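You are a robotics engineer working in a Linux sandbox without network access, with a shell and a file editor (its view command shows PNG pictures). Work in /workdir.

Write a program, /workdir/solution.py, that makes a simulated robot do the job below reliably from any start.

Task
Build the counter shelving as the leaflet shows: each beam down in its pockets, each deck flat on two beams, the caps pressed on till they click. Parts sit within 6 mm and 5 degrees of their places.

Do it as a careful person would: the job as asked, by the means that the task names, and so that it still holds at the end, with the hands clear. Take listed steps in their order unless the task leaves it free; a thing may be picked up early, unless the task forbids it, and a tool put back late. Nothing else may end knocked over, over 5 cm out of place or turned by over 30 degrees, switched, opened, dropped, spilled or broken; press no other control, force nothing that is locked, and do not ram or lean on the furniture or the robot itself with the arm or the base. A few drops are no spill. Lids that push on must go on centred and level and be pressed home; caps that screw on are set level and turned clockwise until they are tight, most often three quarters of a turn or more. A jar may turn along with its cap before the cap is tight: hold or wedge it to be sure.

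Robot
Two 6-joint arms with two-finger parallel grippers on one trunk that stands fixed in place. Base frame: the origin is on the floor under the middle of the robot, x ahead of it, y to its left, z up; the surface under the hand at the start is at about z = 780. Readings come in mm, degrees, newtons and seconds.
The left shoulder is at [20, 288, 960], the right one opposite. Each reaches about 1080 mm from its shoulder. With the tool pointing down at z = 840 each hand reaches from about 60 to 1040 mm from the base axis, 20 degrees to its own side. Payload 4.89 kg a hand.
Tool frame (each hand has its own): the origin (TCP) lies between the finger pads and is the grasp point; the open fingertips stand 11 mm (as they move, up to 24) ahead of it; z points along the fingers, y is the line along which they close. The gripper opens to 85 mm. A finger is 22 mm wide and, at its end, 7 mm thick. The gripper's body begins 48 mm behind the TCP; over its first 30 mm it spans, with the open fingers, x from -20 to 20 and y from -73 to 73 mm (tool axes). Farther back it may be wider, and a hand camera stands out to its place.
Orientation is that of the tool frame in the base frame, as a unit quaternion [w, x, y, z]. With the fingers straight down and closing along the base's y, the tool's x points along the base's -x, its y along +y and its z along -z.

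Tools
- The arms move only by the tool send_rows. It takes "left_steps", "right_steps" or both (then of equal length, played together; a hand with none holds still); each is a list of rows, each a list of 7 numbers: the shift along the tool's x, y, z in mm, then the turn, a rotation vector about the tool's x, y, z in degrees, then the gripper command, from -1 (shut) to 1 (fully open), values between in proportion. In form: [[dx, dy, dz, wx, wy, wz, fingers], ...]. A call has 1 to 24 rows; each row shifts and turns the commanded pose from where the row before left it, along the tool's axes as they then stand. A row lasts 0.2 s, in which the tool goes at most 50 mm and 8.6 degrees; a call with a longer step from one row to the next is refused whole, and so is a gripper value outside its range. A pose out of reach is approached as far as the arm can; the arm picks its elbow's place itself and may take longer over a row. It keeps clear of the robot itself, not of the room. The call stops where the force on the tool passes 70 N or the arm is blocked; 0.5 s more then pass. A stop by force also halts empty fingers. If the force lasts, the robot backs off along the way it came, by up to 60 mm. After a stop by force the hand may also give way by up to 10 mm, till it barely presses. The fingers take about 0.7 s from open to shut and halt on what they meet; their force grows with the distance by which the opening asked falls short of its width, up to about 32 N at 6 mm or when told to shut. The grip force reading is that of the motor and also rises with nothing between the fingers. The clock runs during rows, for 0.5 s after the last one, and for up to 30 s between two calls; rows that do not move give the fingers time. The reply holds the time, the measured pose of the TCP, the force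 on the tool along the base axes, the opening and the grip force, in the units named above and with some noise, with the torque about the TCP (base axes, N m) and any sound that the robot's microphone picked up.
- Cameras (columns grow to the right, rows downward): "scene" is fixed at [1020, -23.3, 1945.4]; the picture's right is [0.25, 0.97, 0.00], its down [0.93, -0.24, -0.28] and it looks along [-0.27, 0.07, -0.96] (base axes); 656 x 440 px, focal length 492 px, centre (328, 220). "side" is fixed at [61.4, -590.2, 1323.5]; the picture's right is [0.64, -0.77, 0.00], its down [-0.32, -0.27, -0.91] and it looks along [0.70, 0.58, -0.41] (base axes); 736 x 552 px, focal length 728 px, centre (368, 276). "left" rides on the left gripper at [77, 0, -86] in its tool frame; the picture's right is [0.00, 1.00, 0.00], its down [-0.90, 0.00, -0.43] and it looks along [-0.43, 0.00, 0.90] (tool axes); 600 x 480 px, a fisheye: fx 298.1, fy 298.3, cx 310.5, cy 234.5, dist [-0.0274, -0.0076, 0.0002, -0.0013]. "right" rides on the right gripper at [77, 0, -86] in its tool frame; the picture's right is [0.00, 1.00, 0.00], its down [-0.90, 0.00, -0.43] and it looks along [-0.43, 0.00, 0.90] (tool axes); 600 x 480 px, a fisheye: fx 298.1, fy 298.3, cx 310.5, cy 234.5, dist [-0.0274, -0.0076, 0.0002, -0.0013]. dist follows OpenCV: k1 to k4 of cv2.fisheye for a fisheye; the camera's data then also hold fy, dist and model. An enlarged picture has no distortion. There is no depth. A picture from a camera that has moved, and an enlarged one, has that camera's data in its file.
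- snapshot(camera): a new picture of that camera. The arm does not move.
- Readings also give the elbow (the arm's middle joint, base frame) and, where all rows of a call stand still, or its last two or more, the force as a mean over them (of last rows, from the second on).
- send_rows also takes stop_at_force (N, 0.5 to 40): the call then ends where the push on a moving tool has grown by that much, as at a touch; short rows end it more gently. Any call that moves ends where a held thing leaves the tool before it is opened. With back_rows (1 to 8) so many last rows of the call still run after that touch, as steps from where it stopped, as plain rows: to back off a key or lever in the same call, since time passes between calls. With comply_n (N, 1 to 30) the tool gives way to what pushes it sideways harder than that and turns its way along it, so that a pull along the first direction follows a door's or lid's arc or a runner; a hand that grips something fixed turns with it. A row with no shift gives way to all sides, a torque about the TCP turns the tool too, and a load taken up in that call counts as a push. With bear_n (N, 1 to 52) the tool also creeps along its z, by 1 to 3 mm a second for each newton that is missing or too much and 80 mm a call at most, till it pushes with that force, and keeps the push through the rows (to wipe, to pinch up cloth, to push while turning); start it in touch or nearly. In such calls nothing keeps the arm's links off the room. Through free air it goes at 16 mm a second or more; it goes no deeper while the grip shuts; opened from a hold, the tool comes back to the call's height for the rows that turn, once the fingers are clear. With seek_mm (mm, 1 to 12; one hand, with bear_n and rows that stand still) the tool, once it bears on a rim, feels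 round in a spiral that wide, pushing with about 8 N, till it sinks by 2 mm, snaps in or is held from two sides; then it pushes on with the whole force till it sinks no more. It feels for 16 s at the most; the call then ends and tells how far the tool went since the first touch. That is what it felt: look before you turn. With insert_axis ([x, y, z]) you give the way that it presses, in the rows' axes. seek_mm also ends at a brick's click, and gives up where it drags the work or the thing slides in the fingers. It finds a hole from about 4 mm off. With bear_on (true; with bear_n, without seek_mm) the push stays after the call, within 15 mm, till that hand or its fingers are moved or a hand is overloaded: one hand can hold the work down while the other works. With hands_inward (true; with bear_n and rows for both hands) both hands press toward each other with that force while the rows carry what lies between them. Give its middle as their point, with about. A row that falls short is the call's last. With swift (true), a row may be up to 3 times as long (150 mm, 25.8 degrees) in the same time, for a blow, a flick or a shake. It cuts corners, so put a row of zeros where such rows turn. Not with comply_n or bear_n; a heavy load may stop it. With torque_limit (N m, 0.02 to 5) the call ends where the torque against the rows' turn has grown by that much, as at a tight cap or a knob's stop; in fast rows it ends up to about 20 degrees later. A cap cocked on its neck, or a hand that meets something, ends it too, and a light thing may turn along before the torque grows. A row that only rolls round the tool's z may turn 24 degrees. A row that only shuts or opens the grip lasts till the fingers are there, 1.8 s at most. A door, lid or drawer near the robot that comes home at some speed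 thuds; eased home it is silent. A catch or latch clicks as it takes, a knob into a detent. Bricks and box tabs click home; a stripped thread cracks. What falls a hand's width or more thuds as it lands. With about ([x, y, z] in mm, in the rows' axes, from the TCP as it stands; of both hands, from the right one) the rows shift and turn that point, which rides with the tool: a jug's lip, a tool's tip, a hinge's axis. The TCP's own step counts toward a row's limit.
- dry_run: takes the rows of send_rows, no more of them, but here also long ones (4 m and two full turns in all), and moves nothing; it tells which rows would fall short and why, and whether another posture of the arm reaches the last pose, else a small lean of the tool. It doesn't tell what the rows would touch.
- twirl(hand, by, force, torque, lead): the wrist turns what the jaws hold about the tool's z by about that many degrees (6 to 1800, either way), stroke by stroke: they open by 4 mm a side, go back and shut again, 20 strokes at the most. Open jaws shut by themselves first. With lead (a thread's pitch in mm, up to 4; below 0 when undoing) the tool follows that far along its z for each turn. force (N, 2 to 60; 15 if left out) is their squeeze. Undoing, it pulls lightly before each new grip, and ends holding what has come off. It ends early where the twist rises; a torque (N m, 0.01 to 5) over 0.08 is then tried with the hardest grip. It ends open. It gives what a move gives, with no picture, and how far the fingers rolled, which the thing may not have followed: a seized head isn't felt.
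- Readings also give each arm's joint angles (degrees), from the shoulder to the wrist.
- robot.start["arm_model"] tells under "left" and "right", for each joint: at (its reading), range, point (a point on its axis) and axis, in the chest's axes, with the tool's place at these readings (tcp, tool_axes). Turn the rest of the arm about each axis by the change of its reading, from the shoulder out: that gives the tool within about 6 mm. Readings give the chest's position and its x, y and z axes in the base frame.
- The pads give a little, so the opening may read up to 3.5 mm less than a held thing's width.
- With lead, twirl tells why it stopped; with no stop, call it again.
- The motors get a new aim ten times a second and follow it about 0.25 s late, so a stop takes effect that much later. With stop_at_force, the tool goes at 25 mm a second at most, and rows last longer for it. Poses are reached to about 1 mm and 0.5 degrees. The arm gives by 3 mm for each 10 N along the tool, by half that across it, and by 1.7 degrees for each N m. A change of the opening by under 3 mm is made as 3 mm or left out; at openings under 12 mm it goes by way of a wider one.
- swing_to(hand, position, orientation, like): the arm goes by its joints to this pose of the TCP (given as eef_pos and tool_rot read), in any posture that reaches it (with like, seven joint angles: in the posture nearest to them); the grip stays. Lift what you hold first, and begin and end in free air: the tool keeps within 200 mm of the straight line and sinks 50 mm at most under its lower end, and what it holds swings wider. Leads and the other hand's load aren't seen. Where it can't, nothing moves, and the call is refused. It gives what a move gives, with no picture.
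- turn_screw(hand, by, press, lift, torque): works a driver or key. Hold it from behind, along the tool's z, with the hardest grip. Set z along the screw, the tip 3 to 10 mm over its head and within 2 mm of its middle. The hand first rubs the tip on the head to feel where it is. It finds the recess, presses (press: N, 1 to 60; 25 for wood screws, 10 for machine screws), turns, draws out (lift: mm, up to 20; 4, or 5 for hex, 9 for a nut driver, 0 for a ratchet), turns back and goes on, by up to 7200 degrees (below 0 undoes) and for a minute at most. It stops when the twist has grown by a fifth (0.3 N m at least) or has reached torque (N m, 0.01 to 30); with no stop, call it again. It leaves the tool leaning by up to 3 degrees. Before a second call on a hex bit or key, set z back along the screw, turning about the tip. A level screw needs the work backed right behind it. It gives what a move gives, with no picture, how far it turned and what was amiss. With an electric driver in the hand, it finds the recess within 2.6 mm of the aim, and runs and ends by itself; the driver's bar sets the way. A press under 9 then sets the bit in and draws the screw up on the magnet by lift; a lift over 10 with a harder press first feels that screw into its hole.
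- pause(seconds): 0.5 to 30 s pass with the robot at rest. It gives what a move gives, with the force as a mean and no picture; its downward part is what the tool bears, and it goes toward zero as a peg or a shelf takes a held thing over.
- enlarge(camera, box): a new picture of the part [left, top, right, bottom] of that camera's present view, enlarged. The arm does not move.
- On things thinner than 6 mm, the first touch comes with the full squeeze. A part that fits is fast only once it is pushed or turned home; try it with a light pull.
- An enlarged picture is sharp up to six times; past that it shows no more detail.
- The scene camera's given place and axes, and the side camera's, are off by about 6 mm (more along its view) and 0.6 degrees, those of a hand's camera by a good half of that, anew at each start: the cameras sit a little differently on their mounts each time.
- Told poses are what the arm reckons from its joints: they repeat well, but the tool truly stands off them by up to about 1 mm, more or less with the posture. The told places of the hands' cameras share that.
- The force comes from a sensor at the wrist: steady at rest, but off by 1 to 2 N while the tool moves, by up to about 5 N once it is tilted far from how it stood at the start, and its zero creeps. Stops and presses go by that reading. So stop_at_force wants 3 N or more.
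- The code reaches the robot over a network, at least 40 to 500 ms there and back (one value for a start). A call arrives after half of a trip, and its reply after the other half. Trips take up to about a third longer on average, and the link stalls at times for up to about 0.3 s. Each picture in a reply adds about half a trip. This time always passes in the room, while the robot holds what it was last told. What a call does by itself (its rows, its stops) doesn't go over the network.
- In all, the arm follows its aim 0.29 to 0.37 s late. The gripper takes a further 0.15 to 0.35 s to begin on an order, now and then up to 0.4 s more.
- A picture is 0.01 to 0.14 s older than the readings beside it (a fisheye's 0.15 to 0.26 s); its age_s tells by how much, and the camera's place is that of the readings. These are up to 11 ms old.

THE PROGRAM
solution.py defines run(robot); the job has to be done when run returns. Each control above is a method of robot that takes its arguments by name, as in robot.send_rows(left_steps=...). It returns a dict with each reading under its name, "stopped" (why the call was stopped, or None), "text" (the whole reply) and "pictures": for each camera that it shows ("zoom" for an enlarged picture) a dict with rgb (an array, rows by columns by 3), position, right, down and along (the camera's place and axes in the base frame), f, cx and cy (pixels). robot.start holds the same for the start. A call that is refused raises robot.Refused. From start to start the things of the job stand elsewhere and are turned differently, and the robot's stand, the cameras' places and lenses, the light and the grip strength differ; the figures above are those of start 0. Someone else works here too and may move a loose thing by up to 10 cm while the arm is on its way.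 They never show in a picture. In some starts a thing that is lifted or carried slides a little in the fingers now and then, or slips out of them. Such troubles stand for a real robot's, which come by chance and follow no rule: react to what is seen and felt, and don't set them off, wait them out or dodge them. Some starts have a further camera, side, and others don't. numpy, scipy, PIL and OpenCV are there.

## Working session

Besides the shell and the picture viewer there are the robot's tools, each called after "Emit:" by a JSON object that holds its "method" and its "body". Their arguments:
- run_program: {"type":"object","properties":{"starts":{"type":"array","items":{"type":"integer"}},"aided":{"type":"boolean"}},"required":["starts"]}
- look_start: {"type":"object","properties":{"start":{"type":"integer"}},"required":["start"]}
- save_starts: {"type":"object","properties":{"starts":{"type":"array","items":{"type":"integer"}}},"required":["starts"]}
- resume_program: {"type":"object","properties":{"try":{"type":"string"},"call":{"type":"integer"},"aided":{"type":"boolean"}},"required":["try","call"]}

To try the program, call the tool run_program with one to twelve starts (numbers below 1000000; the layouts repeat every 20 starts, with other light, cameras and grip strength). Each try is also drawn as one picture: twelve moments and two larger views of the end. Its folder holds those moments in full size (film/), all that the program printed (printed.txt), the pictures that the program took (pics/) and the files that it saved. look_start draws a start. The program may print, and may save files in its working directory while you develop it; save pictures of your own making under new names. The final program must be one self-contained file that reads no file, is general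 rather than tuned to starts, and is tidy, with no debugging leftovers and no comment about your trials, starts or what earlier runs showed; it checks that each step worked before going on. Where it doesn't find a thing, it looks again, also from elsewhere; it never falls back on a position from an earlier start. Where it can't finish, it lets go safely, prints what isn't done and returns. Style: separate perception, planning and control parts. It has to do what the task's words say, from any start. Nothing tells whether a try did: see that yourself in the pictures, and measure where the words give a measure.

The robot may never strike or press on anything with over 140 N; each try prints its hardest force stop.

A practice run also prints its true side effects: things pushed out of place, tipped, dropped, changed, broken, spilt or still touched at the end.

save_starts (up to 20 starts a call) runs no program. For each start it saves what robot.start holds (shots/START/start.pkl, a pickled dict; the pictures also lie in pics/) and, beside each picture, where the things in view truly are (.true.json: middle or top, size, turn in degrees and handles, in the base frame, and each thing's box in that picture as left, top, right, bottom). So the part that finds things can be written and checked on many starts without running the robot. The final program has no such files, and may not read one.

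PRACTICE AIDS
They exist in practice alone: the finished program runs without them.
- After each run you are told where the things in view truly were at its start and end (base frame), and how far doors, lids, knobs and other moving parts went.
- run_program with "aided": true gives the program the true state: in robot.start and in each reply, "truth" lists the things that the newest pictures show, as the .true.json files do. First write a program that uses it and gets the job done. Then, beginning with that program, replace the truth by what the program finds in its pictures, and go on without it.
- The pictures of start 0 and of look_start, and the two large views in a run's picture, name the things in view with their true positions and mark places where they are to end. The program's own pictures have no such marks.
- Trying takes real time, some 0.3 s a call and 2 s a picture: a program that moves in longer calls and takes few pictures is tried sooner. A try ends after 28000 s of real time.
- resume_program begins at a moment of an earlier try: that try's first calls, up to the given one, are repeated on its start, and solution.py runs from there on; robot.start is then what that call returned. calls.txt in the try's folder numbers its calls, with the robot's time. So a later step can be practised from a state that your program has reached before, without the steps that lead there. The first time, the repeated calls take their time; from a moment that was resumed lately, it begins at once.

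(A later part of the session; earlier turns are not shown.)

```bash
cd /workdir; cat src/f_find.py
```

```text
# ---------------------------------------------------------------- perception: finding things

TABLE_Z, FARTHEST, BENCH_EDGE = 780.0, 1150.0, -92.0
BENCH = np.array([(520.0, -800.0, TABLE_Z), (1270.0, 800.0, TABLE_Z)])


def ramp(values, low, high):
    return np.clip((values - low) / (high - low), 0, 1)


# How well a pixel fits each surface, from its lightness, redness and blueness against the table's.
COLOURS = {
    "post": lambda light, red, blue: ramp(-light, 0.7, 1.15) * ramp(blue - red, 0.12, 0.27),
    "beam": lambda light, red, blue: ramp(-red, 0.26, 0.4),
    "cap": lambda light, red, blue: ramp(red, 0.32, 0.46),
    "white": lambda light, red, blue: ramp(light, -0.1, 0.2) * ramp(blue, 0.04, 0.1) * ramp(red, -0.2, -0.12),
    "mat": lambda light, red, blue: ramp(blue - red, 0.14, 0.22) * ramp(-light, -0.05, 0.1),
    "table": lambda light, red, blue: ramp(red - blue, -0.19, -0.13) * ramp(-red, -0.13, -0.09) * ramp(light, -1.9, -1.6),
}


def tone_of(colours):
    logs = np.log(colours)
    return np.stack([logs.mean(-1), logs[..., 0] - logs[..., 1], logs[..., 2] - logs[..., 1]], -1)


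def grid_of(low, high, step):
    return np.stack(np.meshgrid(*(np.arange(a, b + 1e-6, s) for a, b, s in zip(low, high, step)), indexing="ij"), -1)


def bench_tones(view):
    uv = view.project(grid_of(*BENCH, (12, 12, 1)).reshape(-1, 3))[0]
    uv = uv[view.contains(uv)]
    return tone_of(sample(view.blurred(1.5), uv)) if len(uv) else np.zeros((0, 3))


def learn_table_tone(views):
    """Finds each camera's colour of the table: the commonest among the warm ones on the bench."""
    for camera in {view.camera for view in views}:
        tones = np.vstack([bench_tones(view) for view in views if view.camera is camera])
        tones = tones[tones[:, 1] - tones[:, 2] > np.median(tones[:, 1] - tones[:, 2])]
        tone = np.median(tones, 0)
        for width in (0.08, 0.05, 0.04):
            tone = np.median(tones[np.abs(tones - tone)[:, 1:].max(1) < width], 0)
        camera.table_tone = tone


def colour_map(view, name):
    if name in view.layers:
        return view.layers[name]
    if "tones" not in view.layers:
        table = view.camera.table_tone.copy()
        tones = bench_tones(view)
        bare = tones[np.abs(tones - table)[:, 1:].max(1) < 0.04, 0]
        if len(bare) > 30:
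            table[0] = np.clip(np.percentile(bare, 70), table[0] - 0.3, table[0] + 0.3)
        view.layers["tones"] = (tone_of(view.blurred(0.7)) - table).astype(np.float32)
    fitting = COLOURS["white" if name == "deck" else name](*view.layers["tones"].transpose(2, 0, 1))
    if name in ("post", "deck"):
        # A post's keyholes count as post; of all that is white, only thin strips count as a deck's handle.
        size = (int((9 if name == "post" else 16) * view.f / max(view.eye[2] - TABLE_Z - 30, 100)) | 1) + 2
        kernel = cv2.getStructuringElement(cv2.MORPH_ELLIPSE, (size, size))
        fitting = cv2.morphologyEx(fitting, cv2.MORPH_CLOSE if name == "post" else cv2.MORPH_TOPHAT, kernel)
    view.layers[name] = fitting
    return view.layers[name]


class Evidence:
    """For each cell of a space, the share of the views that show a colour there, and their number."""

    def __init__(self, views, colour, low, high, step, hiders=()):
        self.low, self.step = np.array(low, float), np.array(step, float)
        self.cells = grid_of(low, high, step).astype(np.float32)
        total, self.count = np.zeros((2, *self.cells.shape[:3]), np.float32)
        for view in views:
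            uv, depth = view.project(self.cells)
            inside = view.contains(uv) & (depth > 40)
            if inside.any():
                limit = np.where(cv2.dilate(view.covered(view.blockers), np.ones((7, 7), np.uint8)), 0, view.depths(hiders))
                column, row = uv[inside].round().astype(int).T
                seen = depth[inside] < limit[row, column] - 1
                total[inside] += colour_map(view, colour)[row, column] * seen
                self.count[inside] += seen
        self.share = total / np.maximum(self.count, 1)

    def keep_thin(self, width):
        size = int(width / self.step[0]) | 1
        self.share -= ndimage.grey_opening(self.share, (size, size, 1))

    def scan(self, inside, outside, rotations, heights, least):
        """Yields the poses at which a template fits, best first. What a pose explains is not used again."""
        votes = ((self.share - 0.3) * np.minimum(self.count / 2, 1)).astype(np.float32)
        points = np.vstack([inside, outside])
        weights = np.r_[np.full(len(inside), 1 / len(inside)), np.full(len(outside), -1 / max(len(outside), 1))]
        pad = int(np.linalg.norm(points, axis=1).max() / self.step[0]) + 2
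        votes = np.pad(votes.transpose(2, 0, 1), ((1, 1), (2 * pad, 2 * pad), (2 * pad, 2 * pad)))
        shown = np.argwhere(votes.max(0) > 0.25)
        if not len(shown):
            return
        (i0, j0), (i1, j1) = np.maximum(shown.min(0) - pad // 2, 2 * pad), shown.max(0) + pad // 2
        options = list(itertools.product(rotations, heights))
        shifts = np.array([np.round((points @ R.T + (z - self.low[2]) * Z) / self.step) for R, z in options], int)
        shifts[..., 2] = np.clip(shifts[..., 2] + 1, 0, len(votes) - 1)
        best, which = np.full((i1 - i0, j1 - j0), -np.inf, np.float32), np.zeros((i1 - i0, j1 - j0), int)
        for n, shift in enumerate(shifts):
            score = np.zeros_like(best)
            for (i, j, k), weight in zip(shift, weights):
                cv2.scaleAdd(votes[k, i0 + i:i1 + i, j0 + j:j1 + j], weight, score, score)
            which[score > best] = n
            best = np.maximum(best, score)
        rows, columns = np.nonzero(best > least)
        cells = shifts[which[rows, columns]] + np.column_stack([rows + i0, columns + j0, 0 * rows])[:, None]
        while len(cells):
            scores = votes[cells[..., 2], cells[..., 0], cells[..., 1]] @ weights
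            n = int(np.argmax(scores))
            if scores[n] < least:
                return
            R, z = options[which[rows[n], columns[n]]]
            yield pose((*(self.low[:2] + (np.array([rows[n] + i0, columns[n] + j0]) - 2 * pad) * self.step[:2]), z), R)
            for i, j, k in cells[n, :len(inside)]:
                near = votes[max(k - 4, 0):k + 5, i - 3:i + 4, j - 3:j + 4]
                near[:] = np.minimum(near, 0)


def turns(first, last, step, then=np.eye(3)):
    return [rot(Z, angle) @ then for angle in np.arange(first, last + 1e-6, step)]


def sheet(x, y, step, R=np.eye(3)):
    return grid_of((x[0], y[0], 0), (x[1], y[1], 0), (step, step, 1)).reshape(-1, 3) @ R.T


NOTHING = np.zeros((0, 3))
LEVEL = np.array([30.0, 30.0, 10.0, 0.02, 0.02, 10.0])


def first_fitting(poses, shape, views, others, reaches, slack, least, tries=4):
    found = (fit(Thing(shape, T), views, others, reaches, slack) for T in itertools.islice(poses, tries))
    return next((thing for thing in found if thing.score > least), None)


def find_stand(views):
    """The leaflet's stand, upright or toppled onto its back."""
    evidence = Evidence(views, "white", BENCH[0] + 5 * Z, BENCH[1] + 290 * Z, (10, 10, 10))
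    panel = sheet((20, 280), (-190, 190), 63.3, STAND_FOLD)
    beside = np.vstack([sheet((20, 280), (y, y), 32, STAND_FOLD) for y in (-232, 232)] + [sheet((325, 325), (-190, 190), 63, STAND_FOLD)])
    plate, beside_plate = sheet((15, 175), (-190, 190), 53.3), np.vstack([sheet((15, 175), (y, y), 20) for y in (-232, 232)])
    guesses = [*itertools.islice(evidence.scan(panel, beside, turns(-30, 30, 3), [TABLE_Z + 4], 0.1), 1),
               *itertools.islice(evidence.scan(np.vstack([plate, panel[:21]]), beside_plate, turns(-30, 30, 3, rot(Y, 87)),
                                               [TABLE_Z + 195], 0.1), 1)]
    guesses = [Thing(STAND, shifted(T, back * X)) for T in guesses for back in (-30, -15, 0, 15)]
    stand = best_fit(guesses, views, reaches=(20, 15, 8, 4, 2)) if guesses else None
    return stand if stand and stand.score > 0.35 else None


def find_tray(views, hiders):
    top = TABLE_Z + MAT_THICKNESS
    evidence = Evidence(views, "mat", BENCH[0] + 8 * Z, BENCH[1] + 8 * Z, (5, 5, 5), hiders)
    inside = np.vstack([sheet((-50, 265), (y, y), 35) for y in (-428, -230, 230, 428)] + [sheet((x, x), (-420, 420), 60) for x in (-52, 76)])
    outside = np.vstack([sheet((-50, 265), (y, y), 35) for y in (-453, 453)] + [sheet((-75, -75), (-420, 420), 60)]
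                        + [sheet((290, 290), (y, y + 180), 45) for y in (-420, 240)])
    return first_fitting(evidence.scan(inside, outside, turns(-20, 20, 1), [top], 0.2), TRAY, views, hiders, (8, 5, 3, 1.5), LEVEL, 0.25)


def find_base(views, others, near):
    """The base plate with all that stands on it, looked for outward from where it is thought to be."""
    shifts = sorted(sheet((-100, 100), (-100, 100), 12.5), key=np.linalg.norm)
    poses = (near.T @ pose(shift, rot(Z, angle)) for shift in shifts for angle in (0, -6, 6))
    return first_fitting(poses, near.shape, views, others, (8, 5, 3, 1.5, 1), LEVEL, 0.42, None)


def rod(axis, half_length, step):
    return np.linspace(-half_length, half_length, 1 + round(2 * half_length / step))[:, None] * axis


LYING_POST = np.column_stack([Y, Z, X])


def part_places(shape, views, hiders, low, high):
    """Yields rough poses of such parts between two corners, likeliest first."""
    heights = np.arange(low[2] + 7, high[2] + 1, 7.0)
    evidence = Evidence(views, shape.kind, (*low[:2], low[2] + 7), (*high[:2], high[2] + 14), (4, 4, 7), hiders)
    evidence.keep_thin(24 if shape is DECK else 56)
    if shape is POST:
        tall = Evidence(views, shape.kind, (*low[:2], low[2] + 40), (*high[:2], low[2] + 240), (4, 4, 25), hiders)
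        tall.keep_thin(56)
        yield from (shifted(T, -11 * Z) for T in tall.scan(rod(Z, 87.5, 25), NOTHING, [np.eye(3)], [low[2] + 140], 0.35))
        slants = [R for slope in (0, -6, 6, -13, 13) for R in turns(0, 177, 3, rot(Y, slope) @ LYING_POST)]
        yield from evidence.scan(rod(Z, 120, 10), NOTHING, slants, heights[:-1], 0.07)
    elif shape is BEAM:
        slants = [R for slope in (0, -7, 7) for R in turns(0, 177, 3, rot(Y, slope))]
        yield from evidence.scan(rod(X, 92, 9), NOTHING, slants, heights[:-1], 0.15)
    elif shape is DECK:
        yield from (shifted(T, -28 * Z) for T in evidence.scan(rod(Y, 32, 6), NOTHING, turns(0, 176, 4), heights[2:], 0.15))
    else:
        yield from evidence.scan(grid_of((-6, -6, -4), (6, 6, 4), (6, 6, 8)).reshape(-1, 3), NOTHING, [np.eye(3)], heights[:-1], 0.25)


def fit_part(shape, T, views, others):
    """Fits a part from a rough pose, trying each way up that it may lie."""
    if shape is POST:
        bars = [fit(Thing(BAR, T @ pose(rotation=rot(Z, roll))), views, others, (10, 6, 3, 1.5)) for roll in (0, 45, 90, 135)]
        bars.sort(key=lambda bar: -bar.score)
        rolls = [bars[0].T, bars[1].T, bars[0].T @ pose(rotation=rot(Z, 90))]
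        tries = [slid(Thing(POST, T @ pose(rotation=rot(Y, flip))), views, others, Z, np.arange(-54, 55, 2.0))
                 for T in rolls for flip in (0, 180)]
        guesses = [thing for _, thing in sorted(tries, key=lambda pair: -pair[0])[:3]]
        return best_fit(guesses, views, others, (4, 3, 1.5, 1))
    if shape is BEAM:
        beam = best_fit([Thing(BEAM, T @ pose(rotation=rot(X, roll))) for roll in (0, 45, 90, 135)], views, others, (7, 4, 2))
        tries = [slid(Thing(BEAM, beam.T @ pose(rotation=rot(X, flip))), views, others, X, np.arange(-40, 41, 2.0)) for flip in (0, 180)]
        return way_up(best_fit([thing for _, thing in tries], views, others, (3, 1.5, 1)), views, others)
    if shape is DECK:
        return best_fit([Thing(DECK, shifted(T, up * Z)) for up in (-6, 0, 6)], views, others, (7, 4, 2, 1))
    lyings = [R for lying in (np.eye(3), rot(X, 90), rot(Y, 90)) for R in turns(0, 150, 30, lying)]
    cap = best_fit([Thing(CAP, pose(T[:3, 3], R)) for R in lyings], views, others, (7, 4, 2, 1))
    return way_up(cap, views, others)


def cap_marks(cap, view):
    """How clearly a view shows the seam under a cap's roof, and its dark opening, where this pose has them."""
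    def light(along, middle):
        return math.log(sample(view.blurred(0.7), view.project(apply(cap.T, rod(along, 7, 1.75) + middle))[0]).mean())

    sight = unit(apply(inv(cap.T), view.eye))
    opening = min(light(X, (0, y, -9)) for y in (-8.5, 8.5)) - min(light(X, (0, y, -9)) for y in (-4, 0, 4))
    marks = (sight[2] < -0.35) * -sight[2] * np.clip(0.3 * (opening - 0.2), -0.04, 0.06)
    for out, along, half in ((X, Y, 13), (Y, X, 10)):
        middles = math.copysign(half, sight @ out) * out + (CAP_HEIGHT / 2 - CAP_ROOF) * Z + rod(Z, 1.5, 0.375)
        seam = max(min(light(along, middle - 1.7 * Z), light(along, middle + 1.7 * Z)) - light(along, middle) for middle in middles)
        marks += (abs(sight @ out) > 0.3) * abs(sight @ out) * np.clip(seam - 0.025, -0.025, 0.06)
    return marks


def notch_marks(beam, view, others):
    """How much more of the beam's colour a view shows along its tabs' lower edges than in the notches above them."""
    total, flipped = 0.0, Thing(BEAM, beam.T @ pose(rotation=rot(X, 180)))
    for end in (-92, 92):
        notch, edge = (apply(T, rod(X, 4, 2) + (end, 0, 9.7)) for T in (beam.T, flipped.T))
        points = np.vstack([notch, edge])
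        uv = view.project(points)[0]
        open_behind = all(np.isinf(Solids([thing]).entry(view.eye, spot - view.eye)).all() for thing, spot in ((beam, notch), (flipped, edge)))
        if open_behind and view.contains(uv).all() and not Solids([*others, *view.blockers]).hide(view.eye, points).any():
            in_notch, on_edge = sample(colour_map(view, "beam"), uv).reshape(2, -1).mean(1)
            total += on_edge - in_notch
    return total


def way_up(part, views, others):
    """Tells a part's top from its other sides, where its outline alone doesn't."""
    if part.shape is BEAM:
        tries = [fit(Thing(BEAM, part.T @ pose(rotation=rot(X, roll))), views, others, (2, 1.5, 1)) for roll in (0, 180)]
        return max(tries, key=lambda beam: beam.score + 0.2 * (beam.T[2, 2] > 0.9) + 0.05 * sum(notch_marks(beam, view, others) for view in views))
    return cap_way_up(part, views, others) if part.shape is CAP else part


def cap_way_up(cap, views, others):
    """Tells which of a cap's six faces is its top, and which way its long side lies."""
    clear = [view for view in views if view.contains(view.project(cap.corners())[0]).all()
             and not Solids([*others, *view.blockers]).hide(view.eye, cap.at[None] + 6 * Z).any()]
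    tops = [rot(X, roll) for roll in (0, 90, 180, 270)] + [rot(Y, pitch) for pitch in (90, 270)]
    tries = [fit(Thing(CAP, cap.T @ pose(rotation=top @ rot(Z, turn))), views, others, (5, 3, 1.5, 1)) for top in tops for turn in (0, 90)]
    return max(tries, key=lambda tried: tried.score + 0.04 * (tried.T[2, 2] > 0.8)
               + 8 * sum(cap_marks(tried, view) for view in clear) / max(len(clear), 2))


def colour_share(thing, views, others):
    """How much of a thing's visible body has its colour, where no other part of its kind accounts for that."""
    body = thing.shape.spheres[thing.shape.coloured, :3]
    points, shares = apply(thing.T, body[::1 + len(body) // 40]), []
    alike = Solids([other for other in others if other.shape is thing.shape])
    for view in views:
        uv = view.project(points)[0]
        shown = view.contains(uv)
        if shown.any():
            shown &= ~Solids([*others, *view.blockers]).hide(view.eye, points) & np.isinf(alike.entry(view.eye, points - view.eye, -3))
            colour = sample(colour_map(view, thing.shape.kind), uv)[shown]
            shares.extend(np.clip(2 * colour, 0.5, 1) if grazes(view, thing) else colour)
    return float(np.sum(shares) / (len(shares) + 2))


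def can_lie(part, others, slack=0.0):
    """Whether a part is on the bench and not inside other things, given that its pose is off by up to slack."""
    if part.at[0] > FARTHEST or part.corners()[:, 2].min() < TABLE_Z - 9 - slack:
        return False
    if any(other.shape is TRAY and apply(inv(other.T), part.at)[0] < BENCH_EDGE - 8 - slack for other in others):
        return False
    spheres = part.spheres()
    return np.mean(Solids(others).gaps(spheres) < -0.5 * spheres[:, 3] - 1 - slack) <= 0.3


def merit(part, views, others):
    """Rates a fitted part by its edges and colour; zero where it can't lie."""
    if part.support < 20 or not can_lie(part, others):
        return 0.0
    return part.score * min(1.0, colour_share(part, views, others) + 0.25)


def dark_ends(view, known):
    """Yields the places on the table, clearest first, where a view from low down shows a patch like a post's end."""
    spots = view.on_level(grid_of((0, 0), view.size - 1, (4, 4)).reshape(-1, 2), TABLE_Z)
    spots = spots[np.abs(np.linalg.norm(spots - view.eye, axis=1) - 300) < 220]
    ahead = (spots - view.eye) * (1, 1, 0)
    ahead /= np.linalg.norm(ahead, axis=1, keepdims=True)
    lightness = np.log(view.blurred(1.5).mean(2))

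    def light(sides, aheads, ups):
        return np.mean([sample(lightness, view.project(spots + a * np.cross(Z, ahead) + b * ahead + c * Z)[0])
                        for a, b, c in itertools.product(sides, aheads, ups)], 0)

    around = [light((-7, 0, 7), (-5, -10), [0]), light((-7, 0, 7), [0], (15.5, 17)), np.maximum(*(light([a], [0], (3, 7, 11)) for a in (-13, 13)))]
    scores = np.min(around, 0) - light((-7, 0, 7), [0], (2, 7, 12)) if len(spots) else np.zeros(0)
    spots = spots[np.argsort(-scores)][:np.count_nonzero(scores > 0.1)]
    spots = spots[~Solids([*known, *view.blockers]).hide(view.eye, spots + 7 * Z)]
    while len(spots):
        yield spots[0]
        spots = spots[np.linalg.norm(spots - spots[0], axis=1) > 30]


def low_posts(views, known):
    """The best fits of a post that lies flat on the table and shows one end to a view from low down."""
    views, guesses, flat = [view for view in views if view.eye[2] < TABLE_Z + 130], [], np.array([30.0, 0.7, 30.0, 0.3, 20.0, 0.7])
    for view in views:
        for end in itertools.islice(dark_ends(view, known), 3):
            bearing = math.degrees(math.atan2(*(end - view.eye)[1::-1]))
            guesses += [Thing(POST, pose(end + 7 * Z, R) @ pose(POST_LENGTH / 2 * Z, rot(Y, flip)))
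                        for R in turns(bearing - 63, bearing + 63, 7, LYING_POST) for flip in (0, 180)]
    tries = [fit(guess, views, known, (6, 4, 2), flat) for guess in guesses if can_lie(guess, known, 3.0)]
    return [fit(tried, views, known, (4, 3, 1.5, 1), flat) for tried in sorted(tries, key=lambda tried: -merit(tried, views, known))[:8]]


LEAST_MERIT, SURE_MERIT = 0.36, 0.55


def find_parts(shape, views, known, wanted, low=BENCH[0], high=BENCH[1] + 63 * Z):
    """Up to wanted parts of a shape that aren't among the known things, best first."""
    hiders = [thing for thing in known if thing.shape is STAND or thing.at[2] > TABLE_Z + 80]
    places = part_places(shape, views, hiders, low, np.minimum(high, (FARTHEST + 100, 1e4, 1e4)))
    found, doubtful = [], []
    places = (T for T in itertools.islice(places, 80) if can_lie(Thing(shape, T), known + found, 6.0))
    for T in itertools.islice(places, 2 * wanted + (20 if shape is DECK else 5)):
        part = fit_part(shape, T, views, known + found)
        part.merit = merit(part, views, known + found)
        (found if part.merit > SURE_MERIT else doubtful).append(part)
        if len(found) == wanted:
            return found
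    doubtful += low_posts(views, known + found) if shape is POST else []
    while doubtful and len(found) < wanted:
        part = max(doubtful, key=lambda part: merit(part, views, known + found))
        doubtful.remove(part)
        tries = [part, fit_part(shape, part.T, views, known + found)]
        part.merit, part.T = max(((merit(tried, views, known + found), tried.T) for tried in tries), key=lambda pair: pair[0])
        if part.merit < LEAST_MERIT:
            break
        found.append(part)
    return found


class Clutter:
    """Everything else on the bench, as the space that no view shows to be empty."""

    STEP, LOW, HIGH = 8.0, np.array([480.0, -900.0, TABLE_Z + 8]), np.array([1400.0, 900.0, TABLE_Z + 360])

    def __init__(self, views, known, tray):
        cells = grid_of(self.LOW, self.HIGH, [self.STEP] * 3).astype(np.float32)
        empty, full = np.zeros((2, *cells.shape[:3]), np.int8)
        for view in views:
            uv, depth = view.project(cells)
            inside = view.contains(uv) & (depth > 40)
            column, row = uv[inside].round().astype(int).T
            pixels = grid_of((0, 0), view.size - 1, (1, 1)).transpose(1, 0, 2)
            ground = apply(inv(tray.T), view.on_level(pixels.reshape(-1, 2), TABLE_Z))[:, 0].reshape(pixels.shape[:2])
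            limit = view.depths(known)
            bare = (cv2.blur(colour_map(view, "table"), (5, 5)) > 0.6) | (ground < BENCH_EDGE + 10) | (limit < 1e4)
            limit[cv2.dilate(view.covered(view.blockers), np.ones((13, 13), np.uint8)) > 0] = 0
            seen = depth[inside] < limit[row, column]
            empty[inside] += seen & bare[row, column]
            full[inside] += seen & ~bare[row, column]
            view.layers.clear()
        local = apply(inv(tray.T), cells)
        beyond = (cells[..., 0] > FARTHEST) | (np.abs(local[..., 1]) > 700) & (local[..., 0] > BENCH_EDGE)
        taken = np.where(empty + full > 0, full > 2 * empty, beyond) & ((local[..., 0] > 280) | (np.abs(local[..., 1]) > 445))
        taken &= np.cumsum(empty > 1 + full, axis=2) < 2
        self.taken = ndimage.binary_opening(taken, np.ones((2, 2, 2))) & (local[..., 0] > BENCH_EDGE)
        self.leave_out(known)

    def leave_out(self, things):
        """Clears what these things account for: the space in the stand, and the low patches that parts and their shadows leave."""
        index = np.argwhere(self.taken[:int((FARTHEST - self.LOW[0]) / self.STEP)])
        cells = self.LOW + index * self.STEP
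        for stand in (thing for thing in things if thing.shape is STAND):
            planes = spatial.ConvexHull(np.vstack([stand.corners(), stand.corners() * (1, 1, 0)])).equations
            self.taken[tuple(index[(cells @ planes[:, :3].T + planes[:, 3]).max(1) < self.STEP].T)] = False
        parts, labels = Solids([thing for thing in things if thing.shape.kind in COLOURS]), ndimage.label(self.taken)[0]
        for label, patch in enumerate(ndimage.find_objects(labels), 1):
            cells = self.LOW + (np.argwhere(labels[patch] == label) + [axis.start for axis in patch]) * self.STEP
            low, cells = cells[:, 2].max() < TABLE_Z + 45, cells[::1 + len(cells) // 100]
            if low and np.mean(parts.gaps(np.c_[cells, np.zeros(len(cells))]) < 25) > 0.5:
                self.taken[labels == label] = False
        self.distance = (ndimage.distance_transform_edt(~self.taken) * self.STEP - self.STEP / 2).astype(np.float32)

    def gaps(self, spheres):
        index = (spheres[:, :3] - self.LOW) / self.STEP
        cell = np.clip(index.round().astype(int), 0, np.array(self.distance.shape) - 1)
        outside = np.linalg.norm(index - cell, axis=1) * self.STEP
        return np.hypot(self.distance[tuple(cell.T)], np.maximum(outside - self.STEP, 0)) - spheres[:, 3]

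    def clearance(self, spheres):
        return float(self.gaps(spheres).min())
```

```bash
cd /workdir; cat src/p_job.py
```

```text
# ---------------------------------------------------------------- the job

MOST_MOVES, MOST_SEARCHES, MOST_DRAGS, MOST_HOOKINGS = 40, 3, 7, 4


class Job:
    """Works through the leaflet. Each move is chosen from the scene as it then is, so that a failed one is made good."""

    def __init__(self, rig):
        self.rig, self.arms = rig, list(rig.arms.values())
        self.lookout = Lookout(rig)
        self.handler = Handler(rig, self.lookout)
        self.inspected, self.far_part = [], None
        self.insertions = self.searches = self.drags = 0

    @property
    def scene(self):
        return self.lookout.scene

    def build(self):
        """Makes moves till the shelving is done, or till they no longer lead anywhere."""
        moves, built = 0, 0
        while moves < MOST_MOVES and self.searches <= MOST_SEARCHES and self.undone():
            try:
                self.move()
            except Trouble as trouble:
                log("TROUBLE", trouble)
                self.inspected = []
            moves += 1
            if self.scene and len(self.scene.built) > built:
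                built = len(self.scene.built)
                moves = self.searches = self.drags = 0
            checkpoint(self)

    def undone(self):
        slots = [slot for step in leaflet() for slot in step]
        return [slot for slot in slots if not self.scene or slot not in self.scene.built or slot in self.scene.unclicked]

    def move(self):
        if not self.scene:
            self.searches += 1
            return self.lookout.survey()
        if self.rig.shaken:
            self.searches += 1
            return self.lookout.look_over()
        if not self.scene.open_slots():
            return self.finish_cap(self.scene.unclicked[0])
        arm = next((arm for arm in self.arms if arm.load), None)
        try:
            if not arm:
                return self.fetch(self.scene.open_slots()[0].shape)
            return self.hook(arm) if self.far_part else self.deliver(arm)
        except Lost as lost:
            log("LOST", lost.place)
            self.lookout.search_near(lost.place)
            raise

    def fetch(self, shape):
        """Takes a part of this shape, or does what brings one nearer to being taken."""
        self.far_part = None
        self.lookout.catch_up(shape)
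        self.inspected += self.scene.spare_front_beam()
        parts = [part for part in self.scene.loose if part.shape is shape]
        move = next_move(self.scene, self.arms, parts) or next_move(self.scene, self.arms, in_the_way(self.scene, parts))
        if move and move.part not in self.inspected:
            if not self.lookout.inspect(move.part, move.arm):
                return
            self.inspected.append(move.part)
            again = next_move(self.scene, self.arms, [move.part])
            if type(again) is not type(move) or again.cost > move.cost + 15:
                return
            move = again
        if isinstance(move, Drag) and shape is not POST and self.inspect_one(in_the_way(self.scene, [move.part])):
            return
        if not move:
            self.try_harder(shape, parts)
        elif isinstance(move, Pick) or self.drags < MOST_DRAGS or not self.take_hook(move.part):
            self.carry_out(move)

    def inspect_one(self, parts):
        """Looks closely at one of these parts that hasn't been looked at since the last move. Tells whether there was one."""
        part = next((part for part in parts if part not in self.inspected), None)
        if part:
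            self.inspected.append(part)
            self.lookout.inspect(part, min(self.arms, key=lambda arm: np.linalg.norm(arm.shoulder - part.at)))
        return bool(part)

    def try_harder(self, shape, parts):
        """Where no plain move is in sight: looks closely at the known parts, stretches for them, then looks for others."""
        if self.inspect_one(parts):
            return
        for planner in (DragPlanner(self.scene, part, self.arms) for part in parts):
            plan = self.drags < MOST_DRAGS and (planner.drag(True) or planner.sidestep())
            if plan:
                self.drags += 1
                return self.carry_out(plan[1])
        if not self.put_stand_back() and not any(map(self.take_hook, parts)):
            self.searches += 1
            self.scene.failures.clear()
            self.lookout.search(shape)

    def carry_out(self, move):
        part, before = move.part, move.part.T
        self.inspected, self.insertions = [], 0
        log("MOVE", type(move).__name__, part.shape.kind, before, move.arm.side, move.cost, *([move.grasp.T] if isinstance(move, Pick) else [move.end, move.pressed, move.tools[0][:3, 3]]))
        passed = [Thing(part.shape, blend(before, move.end, t)) for t in np.linspace(0, 1, 8) if isinstance(move, Drag)]
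        self.rig.stirred += [other.at for other in in_the_way(self.scene, [part, *passed]) if other.shape is POST]
        try:
            if isinstance(move, Pick):
                return self.handler.take(move)
            self.drags += 1
            part.T = self.handler.drag(move)
        except Trouble:
            self.rig.stirred.append(before[:3, 3])
            raise
        if self.scene.stand and min(Solids([self.scene.stand]).clearance(thing.spheres()) for thing in passed) < 8:
            self.lookout.follow_stand(move.arm, (part.T - before)[:3, 3] * (1, 1, 0))
        if self.lookout.inspect(part, move.arm, before):
            self.inspected.append(part)
            if math.dist(part.at, before[:3, 3]) < 4:
                self.scene.unmoved.append(part)

    def take_hook(self, part):
        """Sets about taking a beam with which to draw a part nearer. Tells whether there is a way."""
        self.drags, pick = 0, hook_pick(self.scene, self.arms, part)
        log("HOOK PICK", pick and pick.grasp.held)
        if pick and self.lookout.inspect(pick.part, pick.arm):
            planner = Planner(self.scene, pick.part, [pick.arm])
            for again in filter(planner.complete, planner.picks([pick.grasp])):
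                self.far_part = part
                self.carry_out(again)
        return bool(pick)

    def hook(self, arm):
        """Draws the far part nearer with the held beam, till it can be lifted or the beam helps no more."""
        if self.drags and self.far_part in self.scene.loose and self.inspect_one([self.far_part]):
            return
        planner = DragPlanner(self.scene, self.far_part, self.arms)
        wanted = self.far_part in self.scene.loose and self.drags < MOST_HOOKINGS and not planner.removal(grasps_of(planner.part.shape))
        if self.drags:
            self.lookout.find_load(arm)
        plan = wanted and planner.drag(True, HookPlanner(self.scene, self.far_part, arm, arm.load.T))
        if plan:
            return self.carry_out(plan[1])
        self.far_part, self.drags = None, 0

    def deliver(self, arm):
        """Builds the held part in if that is due and the grasp allows it, and else lays it down."""
        planner, grasp = Planner(self.scene, arm.held(), self.arms), held_grasp(arm)
        due = self.scene.open_slots()[0].shape is arm.load.shape and self.insertions < 2
        placing = due and planner.insertion(arm, grasp)
        if placing:
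            self.insertions += 1
            log("INSERT", placing.slot, placing.cost)
            return self.handler.insert(arm, placing)
        placing = planner.staging(arm, grasp)
        if not placing:
            raise Trouble(f"there is no place to lay a {arm.load.shape.kind} down")
        log("STAGE", placing.poses[-1])
        return self.handler.put_down(arm, placing)

    def put_stand_back(self):
        """Pushes the stand toward its place if it has been carried off. Tells whether it did."""
        push = self.scene and not self.scene.possible_stands and stand_push(self.scene, self.lookout.free_arms)
        if push:
            self.inspected = []
            self.handler.push_stand(push)
        return bool(push)

    def finish_cap(self, slot):
        self.searches += 1
        if self.handler.press_home(slot):
            self.scene.unclicked.remove(slot)
            self.searches = 0

    def wind_up(self):
        """Lays down what is still held, puts the stand back if it has been carried off, and takes both hands clear."""
        self.insertions = math.inf
        for arm in self.arms:
            with contextlib.suppress(Trouble):
                if arm.load:
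                    self.deliver(arm)
        for _ in range(MOST_DRAGS):
            with contextlib.suppress(Trouble):
                self.put_stand_back()
        for arm in self.arms:
            with contextlib.suppress(Trouble):
                arm.park(self.lookout.solids())


def run(robot):
    job = Job(Rig(robot))
    job.build()
    job.wind_up()
    undone = job.undone()
    print("Not done: " + ", ".join(map(str, undone)) if undone else "The shelving is built.")
```

```bash
cd /workdir; cat src/m_watch.py
```

```text
# ---------------------------------------------------------------- control: keeping the scene up to date

SEAT_SLACK = {POST: np.array([2.0, 2.0, 8.0, 1.0, 1.0, 1.0]), BEAM: np.array([2.0, 2.0, 6.0, 0.3, 4.0, 1.0]),
              DECK: np.array([3.0, 3.0, 5.0, 3.0, 3.0, 2.0]), CAP: np.array([1.0, 1.0, 4.0, 1.0, 1.0, 1.0])}
UNKNOWN_BENCH = Shape("bench", [block((560, 1500), (-1200, 1200), (0, TABLE_Z + 265))])


def box_round(place, reach, height):
    """Two corners of the space over the bench round a place."""
    return np.r_[np.maximum(place - reach, BENCH[0])[:2], TABLE_Z], np.r_[np.minimum(place + reach, BENCH[1])[:2], TABLE_Z + height]


class Lookout:
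    """Moves the hands' cameras about and keeps the scene true to what they show."""

    def __init__(self, rig):
        self.rig, self.scene = rig, None
        self.unseen, self.refuted = dict(COUNTS), {shape: [] for shape in COUNTS}

    @property
    def free_arms(self):
        return [arm for arm in self.rig.arms.values() if not arm.load]

    def solids(self):
        return self.scene.solids() if self.scene else Solids([Thing(UNKNOWN_BENCH, np.eye(4)), Thing(TRUNK, np.eye(4))])

    def missing(self, shape, least_merit=0.0):
        """How many parts of a shape aren't known, or not that well."""
        known = [part for part in self.scene.loose if part.merit >= least_merit] + self.scene.shelving() + self.rig.loads()
        return max(COUNTS[shape] - sum(thing.shape is shape for thing in known), 0)

    def overview(self):
        views = []
        for arm in self.free_arms:
            arm.other.park(self.solids())
            for q in overview_postures(arm.space(self.solids()), arm.side):
                if arm.go(q, self.solids()):
                    views.append(self.rig.picture(arm.side, OVERVIEW_CROP))
        return views

    def survey(self):
        """Calibrates the cameras and finds everything on the bench."""
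        for arm in self.rig.arms.values():
            arm.straight(shifted(arm.aim, max(TABLE_Z + 370 - arm.aim[2, 3], 0) * Z), 40.0)
        views = self.overview()
        calibrate(views)
        learn_table_tone(views)
        stand = find_stand(views)
        known = [stand] if stand else []
        tray = find_tray(views, known)
        base = tray and find_base(views, known, Thing(BASE, shifted(tray.T, PLATE_THICKNESS * Z)))
        if not base:
            raise Trouble("the base plate wasn't found")
        self.scene = Scene(tray, stand, base)
        self.detect(views)
        self.scene.clutter = Clutter(views, self.scene.things(), tray)
        self.peek(views, POST)

    def detect(self, views, low=BENCH[0], high=BENCH[1] + 63 * Z):
        """Adds to the scene the missing parts that the views show between two corners."""
        for shape in (shape for shape in COUNTS if self.missing(shape, SURE_MERIT)):
            found = find_parts(shape, views, self.scene.things(), self.missing(shape, SURE_MERIT), low, high)
            log("found", shape.kind, [(part.at, part.merit) for part in found] if len(found) < 3 else len(found))
            for part in found:
                self.admit(part)
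            self.unseen[shape] = min(self.unseen[shape], self.missing(shape, SURE_MERIT))

    def admit(self, part):
        """Takes a newly found part into the scene. One that is seen well takes the place of one that isn't."""
        shape, sure = part.shape, part.merit > SURE_MERIT
        if sure and not self.missing(shape):
            self.scene.loose.remove(min((other for other in self.scene.loose if other.shape is shape), key=lambda other: other.merit))
        if self.missing(shape) and (sure or all(math.dist(part.at, place) > 120 for place in self.refuted[shape])):
            self.scene.loose.append(part)
            if self.scene.clutter:
                self.scene.clutter.leave_out([part])

    def peek(self, views, shape):
        """Looks into the places that the views leave hidden, while a part of this shape is missing."""
        views, done = list(views), np.zeros((1, 3))
        for _ in range(3):
            spots = hidden_places(self.scene, views)
            spots = spots[spatial.distance.cdist(spots, done).min(1) > 100]
            if len(spots) < 4 or not self.missing(shape, SURE_MERIT):
                return
            close = spatial.distance.cdist(spots, spots) < 130
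            spots = spots[close[close.sum(1).argmax()]]
            done = np.vstack([done, spots.mean(0)])
            log("peek", done[-1], len(spots))
            views += self.views(spots, 260.0, 3)
            self.detect(views, *box_round(done[-1], 280, 63))

    def look_over(self, *doubted):
        """Looks over the whole bench again, and gives up the parts of these shapes that were never seen well."""
        views = self.overview()
        if self.rig.shaken or self.scene.possible_stands:
            self.find_fixtures(views)
        self.scene.loose = [part for part in self.scene.loose if part.shape not in doubted or part.merit > SURE_MERIT]
        self.refresh(views)
        self.detect(views)
        self.detect(views, *box_round(self.scene.base.at, 170, 290))
        return views

    def search(self, shape):
        """Looks everywhere for the parts of a shape."""
        self.peek(self.look_over(shape), shape)
        self.unseen[shape] = self.missing(shape, SURE_MERIT)

    def find_fixtures(self, views):
        """Finds the stand, the tray and the shelving anew."""
        scene, self.rig.shaken = self.scene, False
        scene.stand, scene.possible_stands = find_stand(views) or scene.stand, []
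        known = [scene.stand] if scene.stand else []
        tray, shelving = find_tray(views, known), find_base(views, known, joined(scene.shelving()))
        log("fixtures", tray and inv(scene.tray.T) @ tray.T, shelving and inv(scene.base.T) @ shelving.T)
        if tray:
            scene.move_tray(tray.T)
        if shelving:
            scene.move_shelving(shelving.T)

    def follow_stand(self, arm, shift):
        """Finds the stand anew after a hand may have moved it by up to this shift. Till then all such places count as taken."""
        scene, stand = self.scene, self.scene.stand
        scene.possible_stands = [Thing(STAND, shifted(stand.T, share * shift)) for share in np.linspace(0, 1, 2 + int(np.linalg.norm(shift) / 25))]
        side = math.copysign(1, apply(inv(stand.T), arm.T[:3, 3])[1])
        points = apply(stand.T, sheet((0, 200), (20, STAND_HALF_WIDTH), 90) * (1, side, 1) @ STAND_FOLD.T)
        views = self.views(np.vstack([points, points + shift]), 330.0, 2, stand, arm)
        others = scene.things(stand)
        fits = [fit(stand, views, others, (3, 1.5, 1)), best_fit(scene.possible_stands, views, others, (20, 15, 8, 4, 2))]
        found = max(fits, key=lambda fitted: fitted.score)
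        log("stand", found.score, found.support, found.T, found.at - scene.stand_place)
        if found.score < 0.45:
            self.rig.shaken = True
            raise Trouble("the stand isn't where it was")
        scene.stand, scene.possible_stands = found, []

    def catch_up(self, shape):
        """Looks again where things may have been moved unseen, and all over if a part of this shape has gone."""
        places = [place[:2] for place in self.rig.stirred]
        for k, place in enumerate(places):
            if all(math.dist(place, other) > 130 for other in places[:k]):
                log("stirred", place)
                self.search_near(np.r_[place, TABLE_Z])
        if self.missing(shape) > self.unseen[shape]:
            log("one has gone")
            self.search(shape)
        self.rig.stirred.clear()

    def view(self, points, distance, earlier, subject, favourite):
        """A picture of some points from the best new side that an arm can reach, or None."""
        hiders, options = Solids(self.scene.things(subject)), []
        for arm in dict.fromkeys(filter(None, [favourite, *self.free_arms])):
            toll = 0 if favourite in (None, arm) else 45
            if not toll or not options or options[0][0] > toll:
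                space = Space(arm.kinematics, self.solids(), arm.parked_other, arm.opening, arm.load)
                found = viewpoints(space, arm.q, points, hiders, distance, new_side([view.eye for view in earlier], subject))
                options += [(cost + toll, arm, q) for cost, q in itertools.islice(found, 3)]
        for _, arm, q in sorted(options, key=lambda option: option[0]):
            arm.other.park(self.solids())
            if arm.go(q, self.solids()):
                return self.rig.picture_of(arm, padded(points, 28))
        return None

    def views(self, points, distance, count, subject=None, favourite=None):
        views = []
        for _ in range(count):
            views += filter(None, [self.view(points, distance, views, subject, favourite)])
        return views

    def inspect(self, part, arm, *other_poses):
        """Looks closely at a loose part. Tells whether it lies about where it was thought to, or at one of the other poses."""
        shape, poses = part.shape, (part.T, *other_poses)
        points = np.vstack([apply(T, shape.spheres[::1 + len(poses) * len(shape.spheres) // 24, :3]) for T in poses])
        views = self.views(points, VIEW_DISTANCE[shape.kind], 2, part, arm)
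        others = self.scene.things(part)
        tries = [fit(part, views, others, (3, 1.5, 1), np.full(6, 2.0)), fit(part, views, others)]
        tries = [way_up(tried, views, others) for tried in tries]
        tries += [fit_part(shape, T, views, others) for T in poses]
        tolls, best = [0.0, 0.015, *[0.03] * len(poses)], max(tries, key=lambda tried: tried.score)
        for shift in both(LEVEL_PITCH) if shape is POST else ():
            # A post's pockets repeat, so it also fits fairly well when taken to lie a level farther along.
            farther = fit(Thing(POST, best.T @ pose(shift * Z)), views, others)
            tries += [farther, fit(Thing(POST, farther.T @ pose(-shift * Z)), views, others)]
            tolls += [0.12, 0.03]
        merits = [merit(tried, views, others) - 0.1 * self.scene.floats(tried, part) - toll for tried, toll in zip(tries, tolls)]
        log("inspect", shape.kind, part.at, merits, [gap(t.T, part.T) for t in tries])
        if max(merits) < SURE_MERIT:
            tries += find_parts(shape, views, others, 1, *box_round(points.mean(0), 200, 63))
            merits += [tried.merit - 0.1 - 0.15 * self.scene.floats(tried, part) for tried in tries[len(merits):]]
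            log("  wider", merits[-1], tries[-1].at)
        if max(merits) > 0.42:
            part.T, part.merit = tries[int(np.argmax(merits))].T, max(merits)
            self.refresh(views, part)
            return True
        self.scene.loose.remove(part)
        self.refuted[shape] += [part.at] * (part.merit < SURE_MERIT)
        self.search_near(part.at, views)
        return False

    def refresh(self, views, *without):
        """Fits the loose parts that these views show well, and forgets those that have gone."""
        for part in [part for part in self.scene.loose if not any(part is other for other in without)]:
            others = self.scene.things(part)
            shown = [len(s.edges) for s in sightings_of(part, views, others)]
            if sum(shown) > 0.3 * len(part.shape.edges):
                fitted = fit(part, views, others, slack=np.array([3.0, 3.0, 3.0, 4.0, 4.0, 4.0]))
                if fitted.score > 0.55 and len(shown) > 1:
                    part.T = fitted.T
                elif fitted.score < 0.35 and colour_share(part, views, others) < 0.4:
                    log("gone", part.shape.kind, part.at, fitted.score)
                    self.scene.loose.remove(part)
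                    self.rig.stirred.append(part.at)

    def search_near(self, place, views=()):
        """Looks for missing parts within a good hand's length of a place."""
        points = place * (1, 1, 0) + sheet((-150, 150), (-150, 150), 75) + (TABLE_Z + 30) * Z
        views = [*views, *self.views(points, 330.0, 3)]
        self.refresh(views)
        self.detect(views, *box_round(place, 260, 63))
        if np.linalg.norm((place - self.scene.base.at)[:2]) < 250:
            self.detect(views, *box_round(self.scene.base.at, 170, 290))

    def glance(self, part, arm):
        """A last look at a part from just before the touch, to see that it is still there."""
        views, others = self.pictures_of(arm, padded(part.spheres()[:, :3], 20)), self.scene.things(part)
        if shown_edges(part, views, others) < 25:
            return
        fitted = fit(part, views, others, (4, 2, 1), np.full(6, 1.5))
        log("glance", fitted.score, fitted.support, fitted.at - part.at, gap(fitted.T, part.T)[1])
        if fitted.score < 0.4:
            raise Trouble(f"a {part.shape.kind} has moved")
        part.T = fitted.T

    def watch(self, arm, tools, points):
        """Sets the other hand's camera beside the way that an arm is about to go. Tells whether it could."""
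        helper, solids = arm.other, self.solids()
        postures = filter(lambda q: q is not None, (arm.space(solids).posture(T) for T in tools))
        swept = np.vstack([arm.spheres(q) for q in (arm.q, *postures)]) + (0, 0, 0, 12)
        hiders = Solids([*self.scene.things(), arm.hand(tools[-1])])
        space = Space(helper.kinematics, solids, swept, helper.width)
        found = viewpoints(space, helper.q, points, hiders, 300.0, along_level(unit(tools[-1][:3, 1] * (1, 1, 0) - 0.01 * X)))
        return any(helper.go(q, solids) for _, q in itertools.islice(found, 3))

    def find_load(self, arm, views=None):
        """Fits the part in a hand to pictures. Tells whether they agree with where it is then taken to be."""
        held, others = arm.held(), self.scene.things()
        if views is None:
            views = self.pictures_of(arm, padded(held.spheres()[:, :3], 25))
        for view in views:
            view.blockers = [blocker for blocker in view.blockers if blocker.shape is not held.shape]
        closing = np.abs(arm.load.T[1, :3]) > 0.7
        loose, tight = np.r_[np.where(closing, 1.5, 8.0), np.where(closing, 10.0, 1.0)], np.r_[[1.0] * 3, np.where(closing, 0.05, 0.5)]
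        side_on = shown_edges(held, [view for view in views if view.camera is not self.rig.cameras[arm.side]], others) > 20
        well_seen = side_on or held.shape in (POST, DECK)
        sag = unit(arm.T[:3, 1] * arm.T[2, 1] - Z)
        sunk = [Thing(held.shape, shifted(held.T, depth * sag)) for depth in (0, 5, 10)[:3 if well_seen else 1]]
        best = best_fit(sunk, views, others, (4, 3, 1.5, 1), loose if well_seen else tight)
        if best.score < 0.7:
            slips = [arm.T @ pose((x, 0, z + 12), rot(Y, turn)) @ pose(-12 * Z) @ arm.load.T
                     for turn in both(0, 5, 11, 20, 30) for x, z in ((0, 0), (7, 0), (-7, 0), (0, 7))]
            other = best_fit([Thing(held.shape, T) for T in slips], views, others, (6, 4, 2, 1), loose)
            best = other if other.score > best.score + (0.03 if side_on else 0.25) else best
        if best.score < 0.7 and side_on and held.shape is POST:
            other = best_fit([Thing(POST, best.T @ pose(shift * Z)) for shift in both(LEVEL_PITCH)], views, others, (4, 3, 1.5, 1), loose)
            best = other if other.score > best.score + 0.1 else best
        log("load", len(views), side_on, best.score, best.support, inv(held.T) @ best.T)
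        if best.score > 0.3:
            arm.load.T = inv(arm.T) @ best.T
        return best.score > 0.3 or shown_edges(held, views, others) < 25

    def find_shelving(self, views, side_views=(), hiders=()):
        """Fits the shelving to a hand's pictures, ties the other hand's to it, and finds the lean of each post."""
        scene = self.scene
        others = [*scene.things(*scene.shelving()), *hiders]
        scores = []
        for group in (group for group in (views, side_views) if shown_edges(joined(scene.shelving()), group, others) >= 35):
            whole = fit(joined(scene.shelving()), group, others, (5, 3, 1.5, 1), np.array([3.0, 3.0, 1.5, 0.2, 0.2, 0.7]))
            log("shelving", whole.score, whole.support, inv(scene.base.T) @ whole.T)
            scores.append(whole.score)
            if whole.score < 0.35:
                continue
            if group is views:
                scene.move_shelving(whole.T)
            for view in group:
                view.registration = scene.base.T @ inv(whole.T) @ view.registration
        if scores and min(scores) < 0.35 and max(scores) < 0.39:
            self.rig.shaken = True
            raise Trouble("the shelving isn't where it was")
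        for slot, post in scene.built.items():
            if slot.shape is POST:
                fitted = fit(post, [*views, *side_views], [*scene.things(post), *hiders], (3, 1.5, 1), np.array([0.7, 0.7, 0.3, 0.3, 0.3, 0.3]))
                if fitted.score > 0.5 and fitted.support > 25:
                    post.T = fitted.T
                log("  post", slot.i, slot.j, fitted.score, fitted.support, apply(inv(scene.base.T) @ post.T, 125 * Z) - apply(slot.local, 125 * Z))

    def seated(self, slot, T, views):
        """Whether a part lies at its seat T, going by these views or, if they leave a doubt, by closer ones."""
        others = self.scene.things(self.scene.built.get(slot))
        for closer in (False, True):
            if closer:
                self.scene.built[slot] = Thing(slot.shape, T)
                views = self.views(apply(T, WATCHED[slot.shape]), 260.0, 3, self.scene.built[slot])
                del self.scene.built[slot]
                self.find_shelving(views, hiders=[Thing(slot.shape, T)])
            part = fit(Thing(slot.shape, T), views, others, (5, 3, 1.5, 1), SEAT_SLACK[slot.shape])
            distance, angle = gap(part.T, T)
            log("SEATED", slot, part.score, part.support, inv(T) @ part.T)
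            if part.score > 0.45 and distance < 3.5 and angle < 3.5:
                return True
        self.detect(views, *box_round(self.scene.base.at, 170, 290))
        for part in self.scene.loose:
            if part.shape is slot.shape and any(np.all(np.less(gap(part.T @ S, T), (4, 5))) for S in part.shape.symmetries):
                self.scene.loose.remove(part)
                return True
        return False

    def pictures_of(self, arm, *groups):
        """A picture from where the hand stands of each group of points that its camera can see."""
        pictures = (self.rig.picture_of(arm, points) for points in groups)
        return [picture for picture in pictures if picture]
```

```bash
cd /workdir; cat tmp/tidyv.py; echo ------; cat tmp/y1.py; echo ------; cat tmp/lib.sh; echo -----; cat tmp/top.py; ls runs | tail -15
```

```text
"""Replays the survey of a run of the tidy build from its pictures alone."""
from replay import *
from top import top,grid
def tviews(run,cams,ns,side=None,w=85):
    fs=sorted(glob.glob(f'/workdir/runs/{run}/pics/*_zoom.png'),key=lambda f:int(os.path.basename(f).split('_')[0])); out=[]
    for n in ns:
        p=pic(fs[n-1]); T=camera_pose(p)@inv(CAMERA_MOUNT)
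        out.append(View(p,cams[side or ('right' if (n-1)%16<8 else 'left')],[Thing(hand_shape(w),T)],85.2))
    return out
def tsurvey(run):
    f=f'/workdir/tmp/cal/s_{run}.pkl'
    cams={n:Camera(pic(f'/workdir/runs/{run}/pics/000_{n}.png')) for n in('right','left')}
    class R: pass
    rig=R(); rig.cameras=cams; rig.loads=lambda:[]
    if not os.path.exists(f):
        views=tviews(run,cams,range(1,17)); calibrate(views); learn_table_tone(views)
        stand=find_stand(views); tray=find_tray(views,[stand]); base=find_base(views,[stand],Thing(BASE,shifted(tray.T,PLATE_THICKNESS*Z)))
        lo=Lookout(rig); lo.scene=Scene(tray,stand,base); lo.detect(views); lo.scene.clutter=Clutter(views,lo.scene.things(),tray)
        dump(rig,lo.scene,f,True)
    return restore(rig,f),cams
------
from tidyv import *
run='061_start305'
sc,cams=tsurvey(run)
for p in sc.loose:
    if p.shape is POST: print(say(p),vec(p.T))
s2,_=state('056_start225',228)
ims=[top(sc,S=.7,title='305')[0],top(s2,S=.7,title='225')[0]]
cv2.imwrite('m.png',grid(ims,2))
fs=sorted(glob.glob(f'/workdir/runs/{run}/pics/*_zoom.png')); print([(i+1,os.path.basename(f)[:3]) for i,f in enumerate(fs)][54:100])
------
#!/bin/bash
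# builds tmp/lib.py (all sources) for offline tests without touching solution.py
cd /workdir; cat src/*.py tmp/dev.py > tmp/lib.$$.tmp; echo 'def log(*a): VERBOSE and print("   ",*[_fmt(x) for x in a])
VERBOSE=[]' >> tmp/lib.$$.tmp; mv tmp/lib.$$.tmp tmp/lib.py
-----
from plan0 import *
COL={'hand':(0,0,0),'post':(40,40,40),'beam':(160,140,0),'deck':(90,160,160),'cap':(0,90,255),'base':(170,130,130),'tray':(190,205,190),'stand':(255,120,200)}
def top(sc,extra=(),S=0.36,title='',x0=540,x1=1240,yw=1100):
    yc=sc.tray.at[1]; im=np.full((int((x1-x0)*S),int(yw*S),3),245,np.uint8)
    def px(P): P=np.atleast_2d(P); return (np.c_[(yc+yw/2-P[:,1])*S,(x1-P[:,0])*S]*16).round().astype(np.int32)
    occ=np.argwhere(sc.clutter.distance[:,:,:6].min(2)<=0)*8+Clutter.LOW[:2]
    for p in px(occ)//16: cv2.rectangle(im,tuple(p-1),tuple(p+1),(190,190,220),-1)
    for t in [sc.tray,sc.base]+sorted(sc.loose+list(sc.built.values()),key=lambda t:t.at[2])+[sc.stand]+list(extra):
        for n,s in enumerate(t.shape.solids):
            h=cv2.convexHull(px(apply(t.T,s))); c=COL[t.shape.kind]
            if t.shape is STAND: cv2.polylines(im,[h],True,c if n<2 else (255,0,0),1,cv2.LINE_AA,4)
            elif any(t is e for e in extra): cv2.polylines(im,[h],True,(0,0,255),1,cv2.LINE_AA,4)
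            else: cv2.fillConvexPoly(im,h,c if t.shape is not TRAY or n<3 else (90,150,210),cv2.LINE_AA,4)
        if t.shape is POST: cv2.circle(im,tuple(px(apply(t.T,(0,0,-118)))[0]),40,(0,220,0),-1,cv2.LINE_AA,4)
    for y in(-420,420): cv2.circle(im,tuple(px([60,y,0])[0]),int(923*S*16),(0,170,0),1,cv2.LINE_AA,4)
    cv2.putText(im,title,(3,14),0,.5,(0,0,255),1); cv2.rectangle(im,(0,0),(im.shape[1]-1,im.shape[0]-1),(0,0,0),1)
    return im,px
def grid(ims,cols):
    ims=list(ims)+[np.zeros_like(ims[0])]*(-len(ims)%cols)
    return np.vstack([np.hstack(ims[i:i+cols]) for i in range(0,len(ims),cols)])
if __name__=='__main__':
    cv2.imwrite('m1.png',grid([top(scene_of(k),title=str(k))[0] for k in KS if k!=14],4))
059_start247
059_start256
059_start259
060_start264
060_start267
060_start270
060_start276
060_start277
060_start279
061_start300
061_start301
061_start302
061_start303
061_start304
061_start305
```

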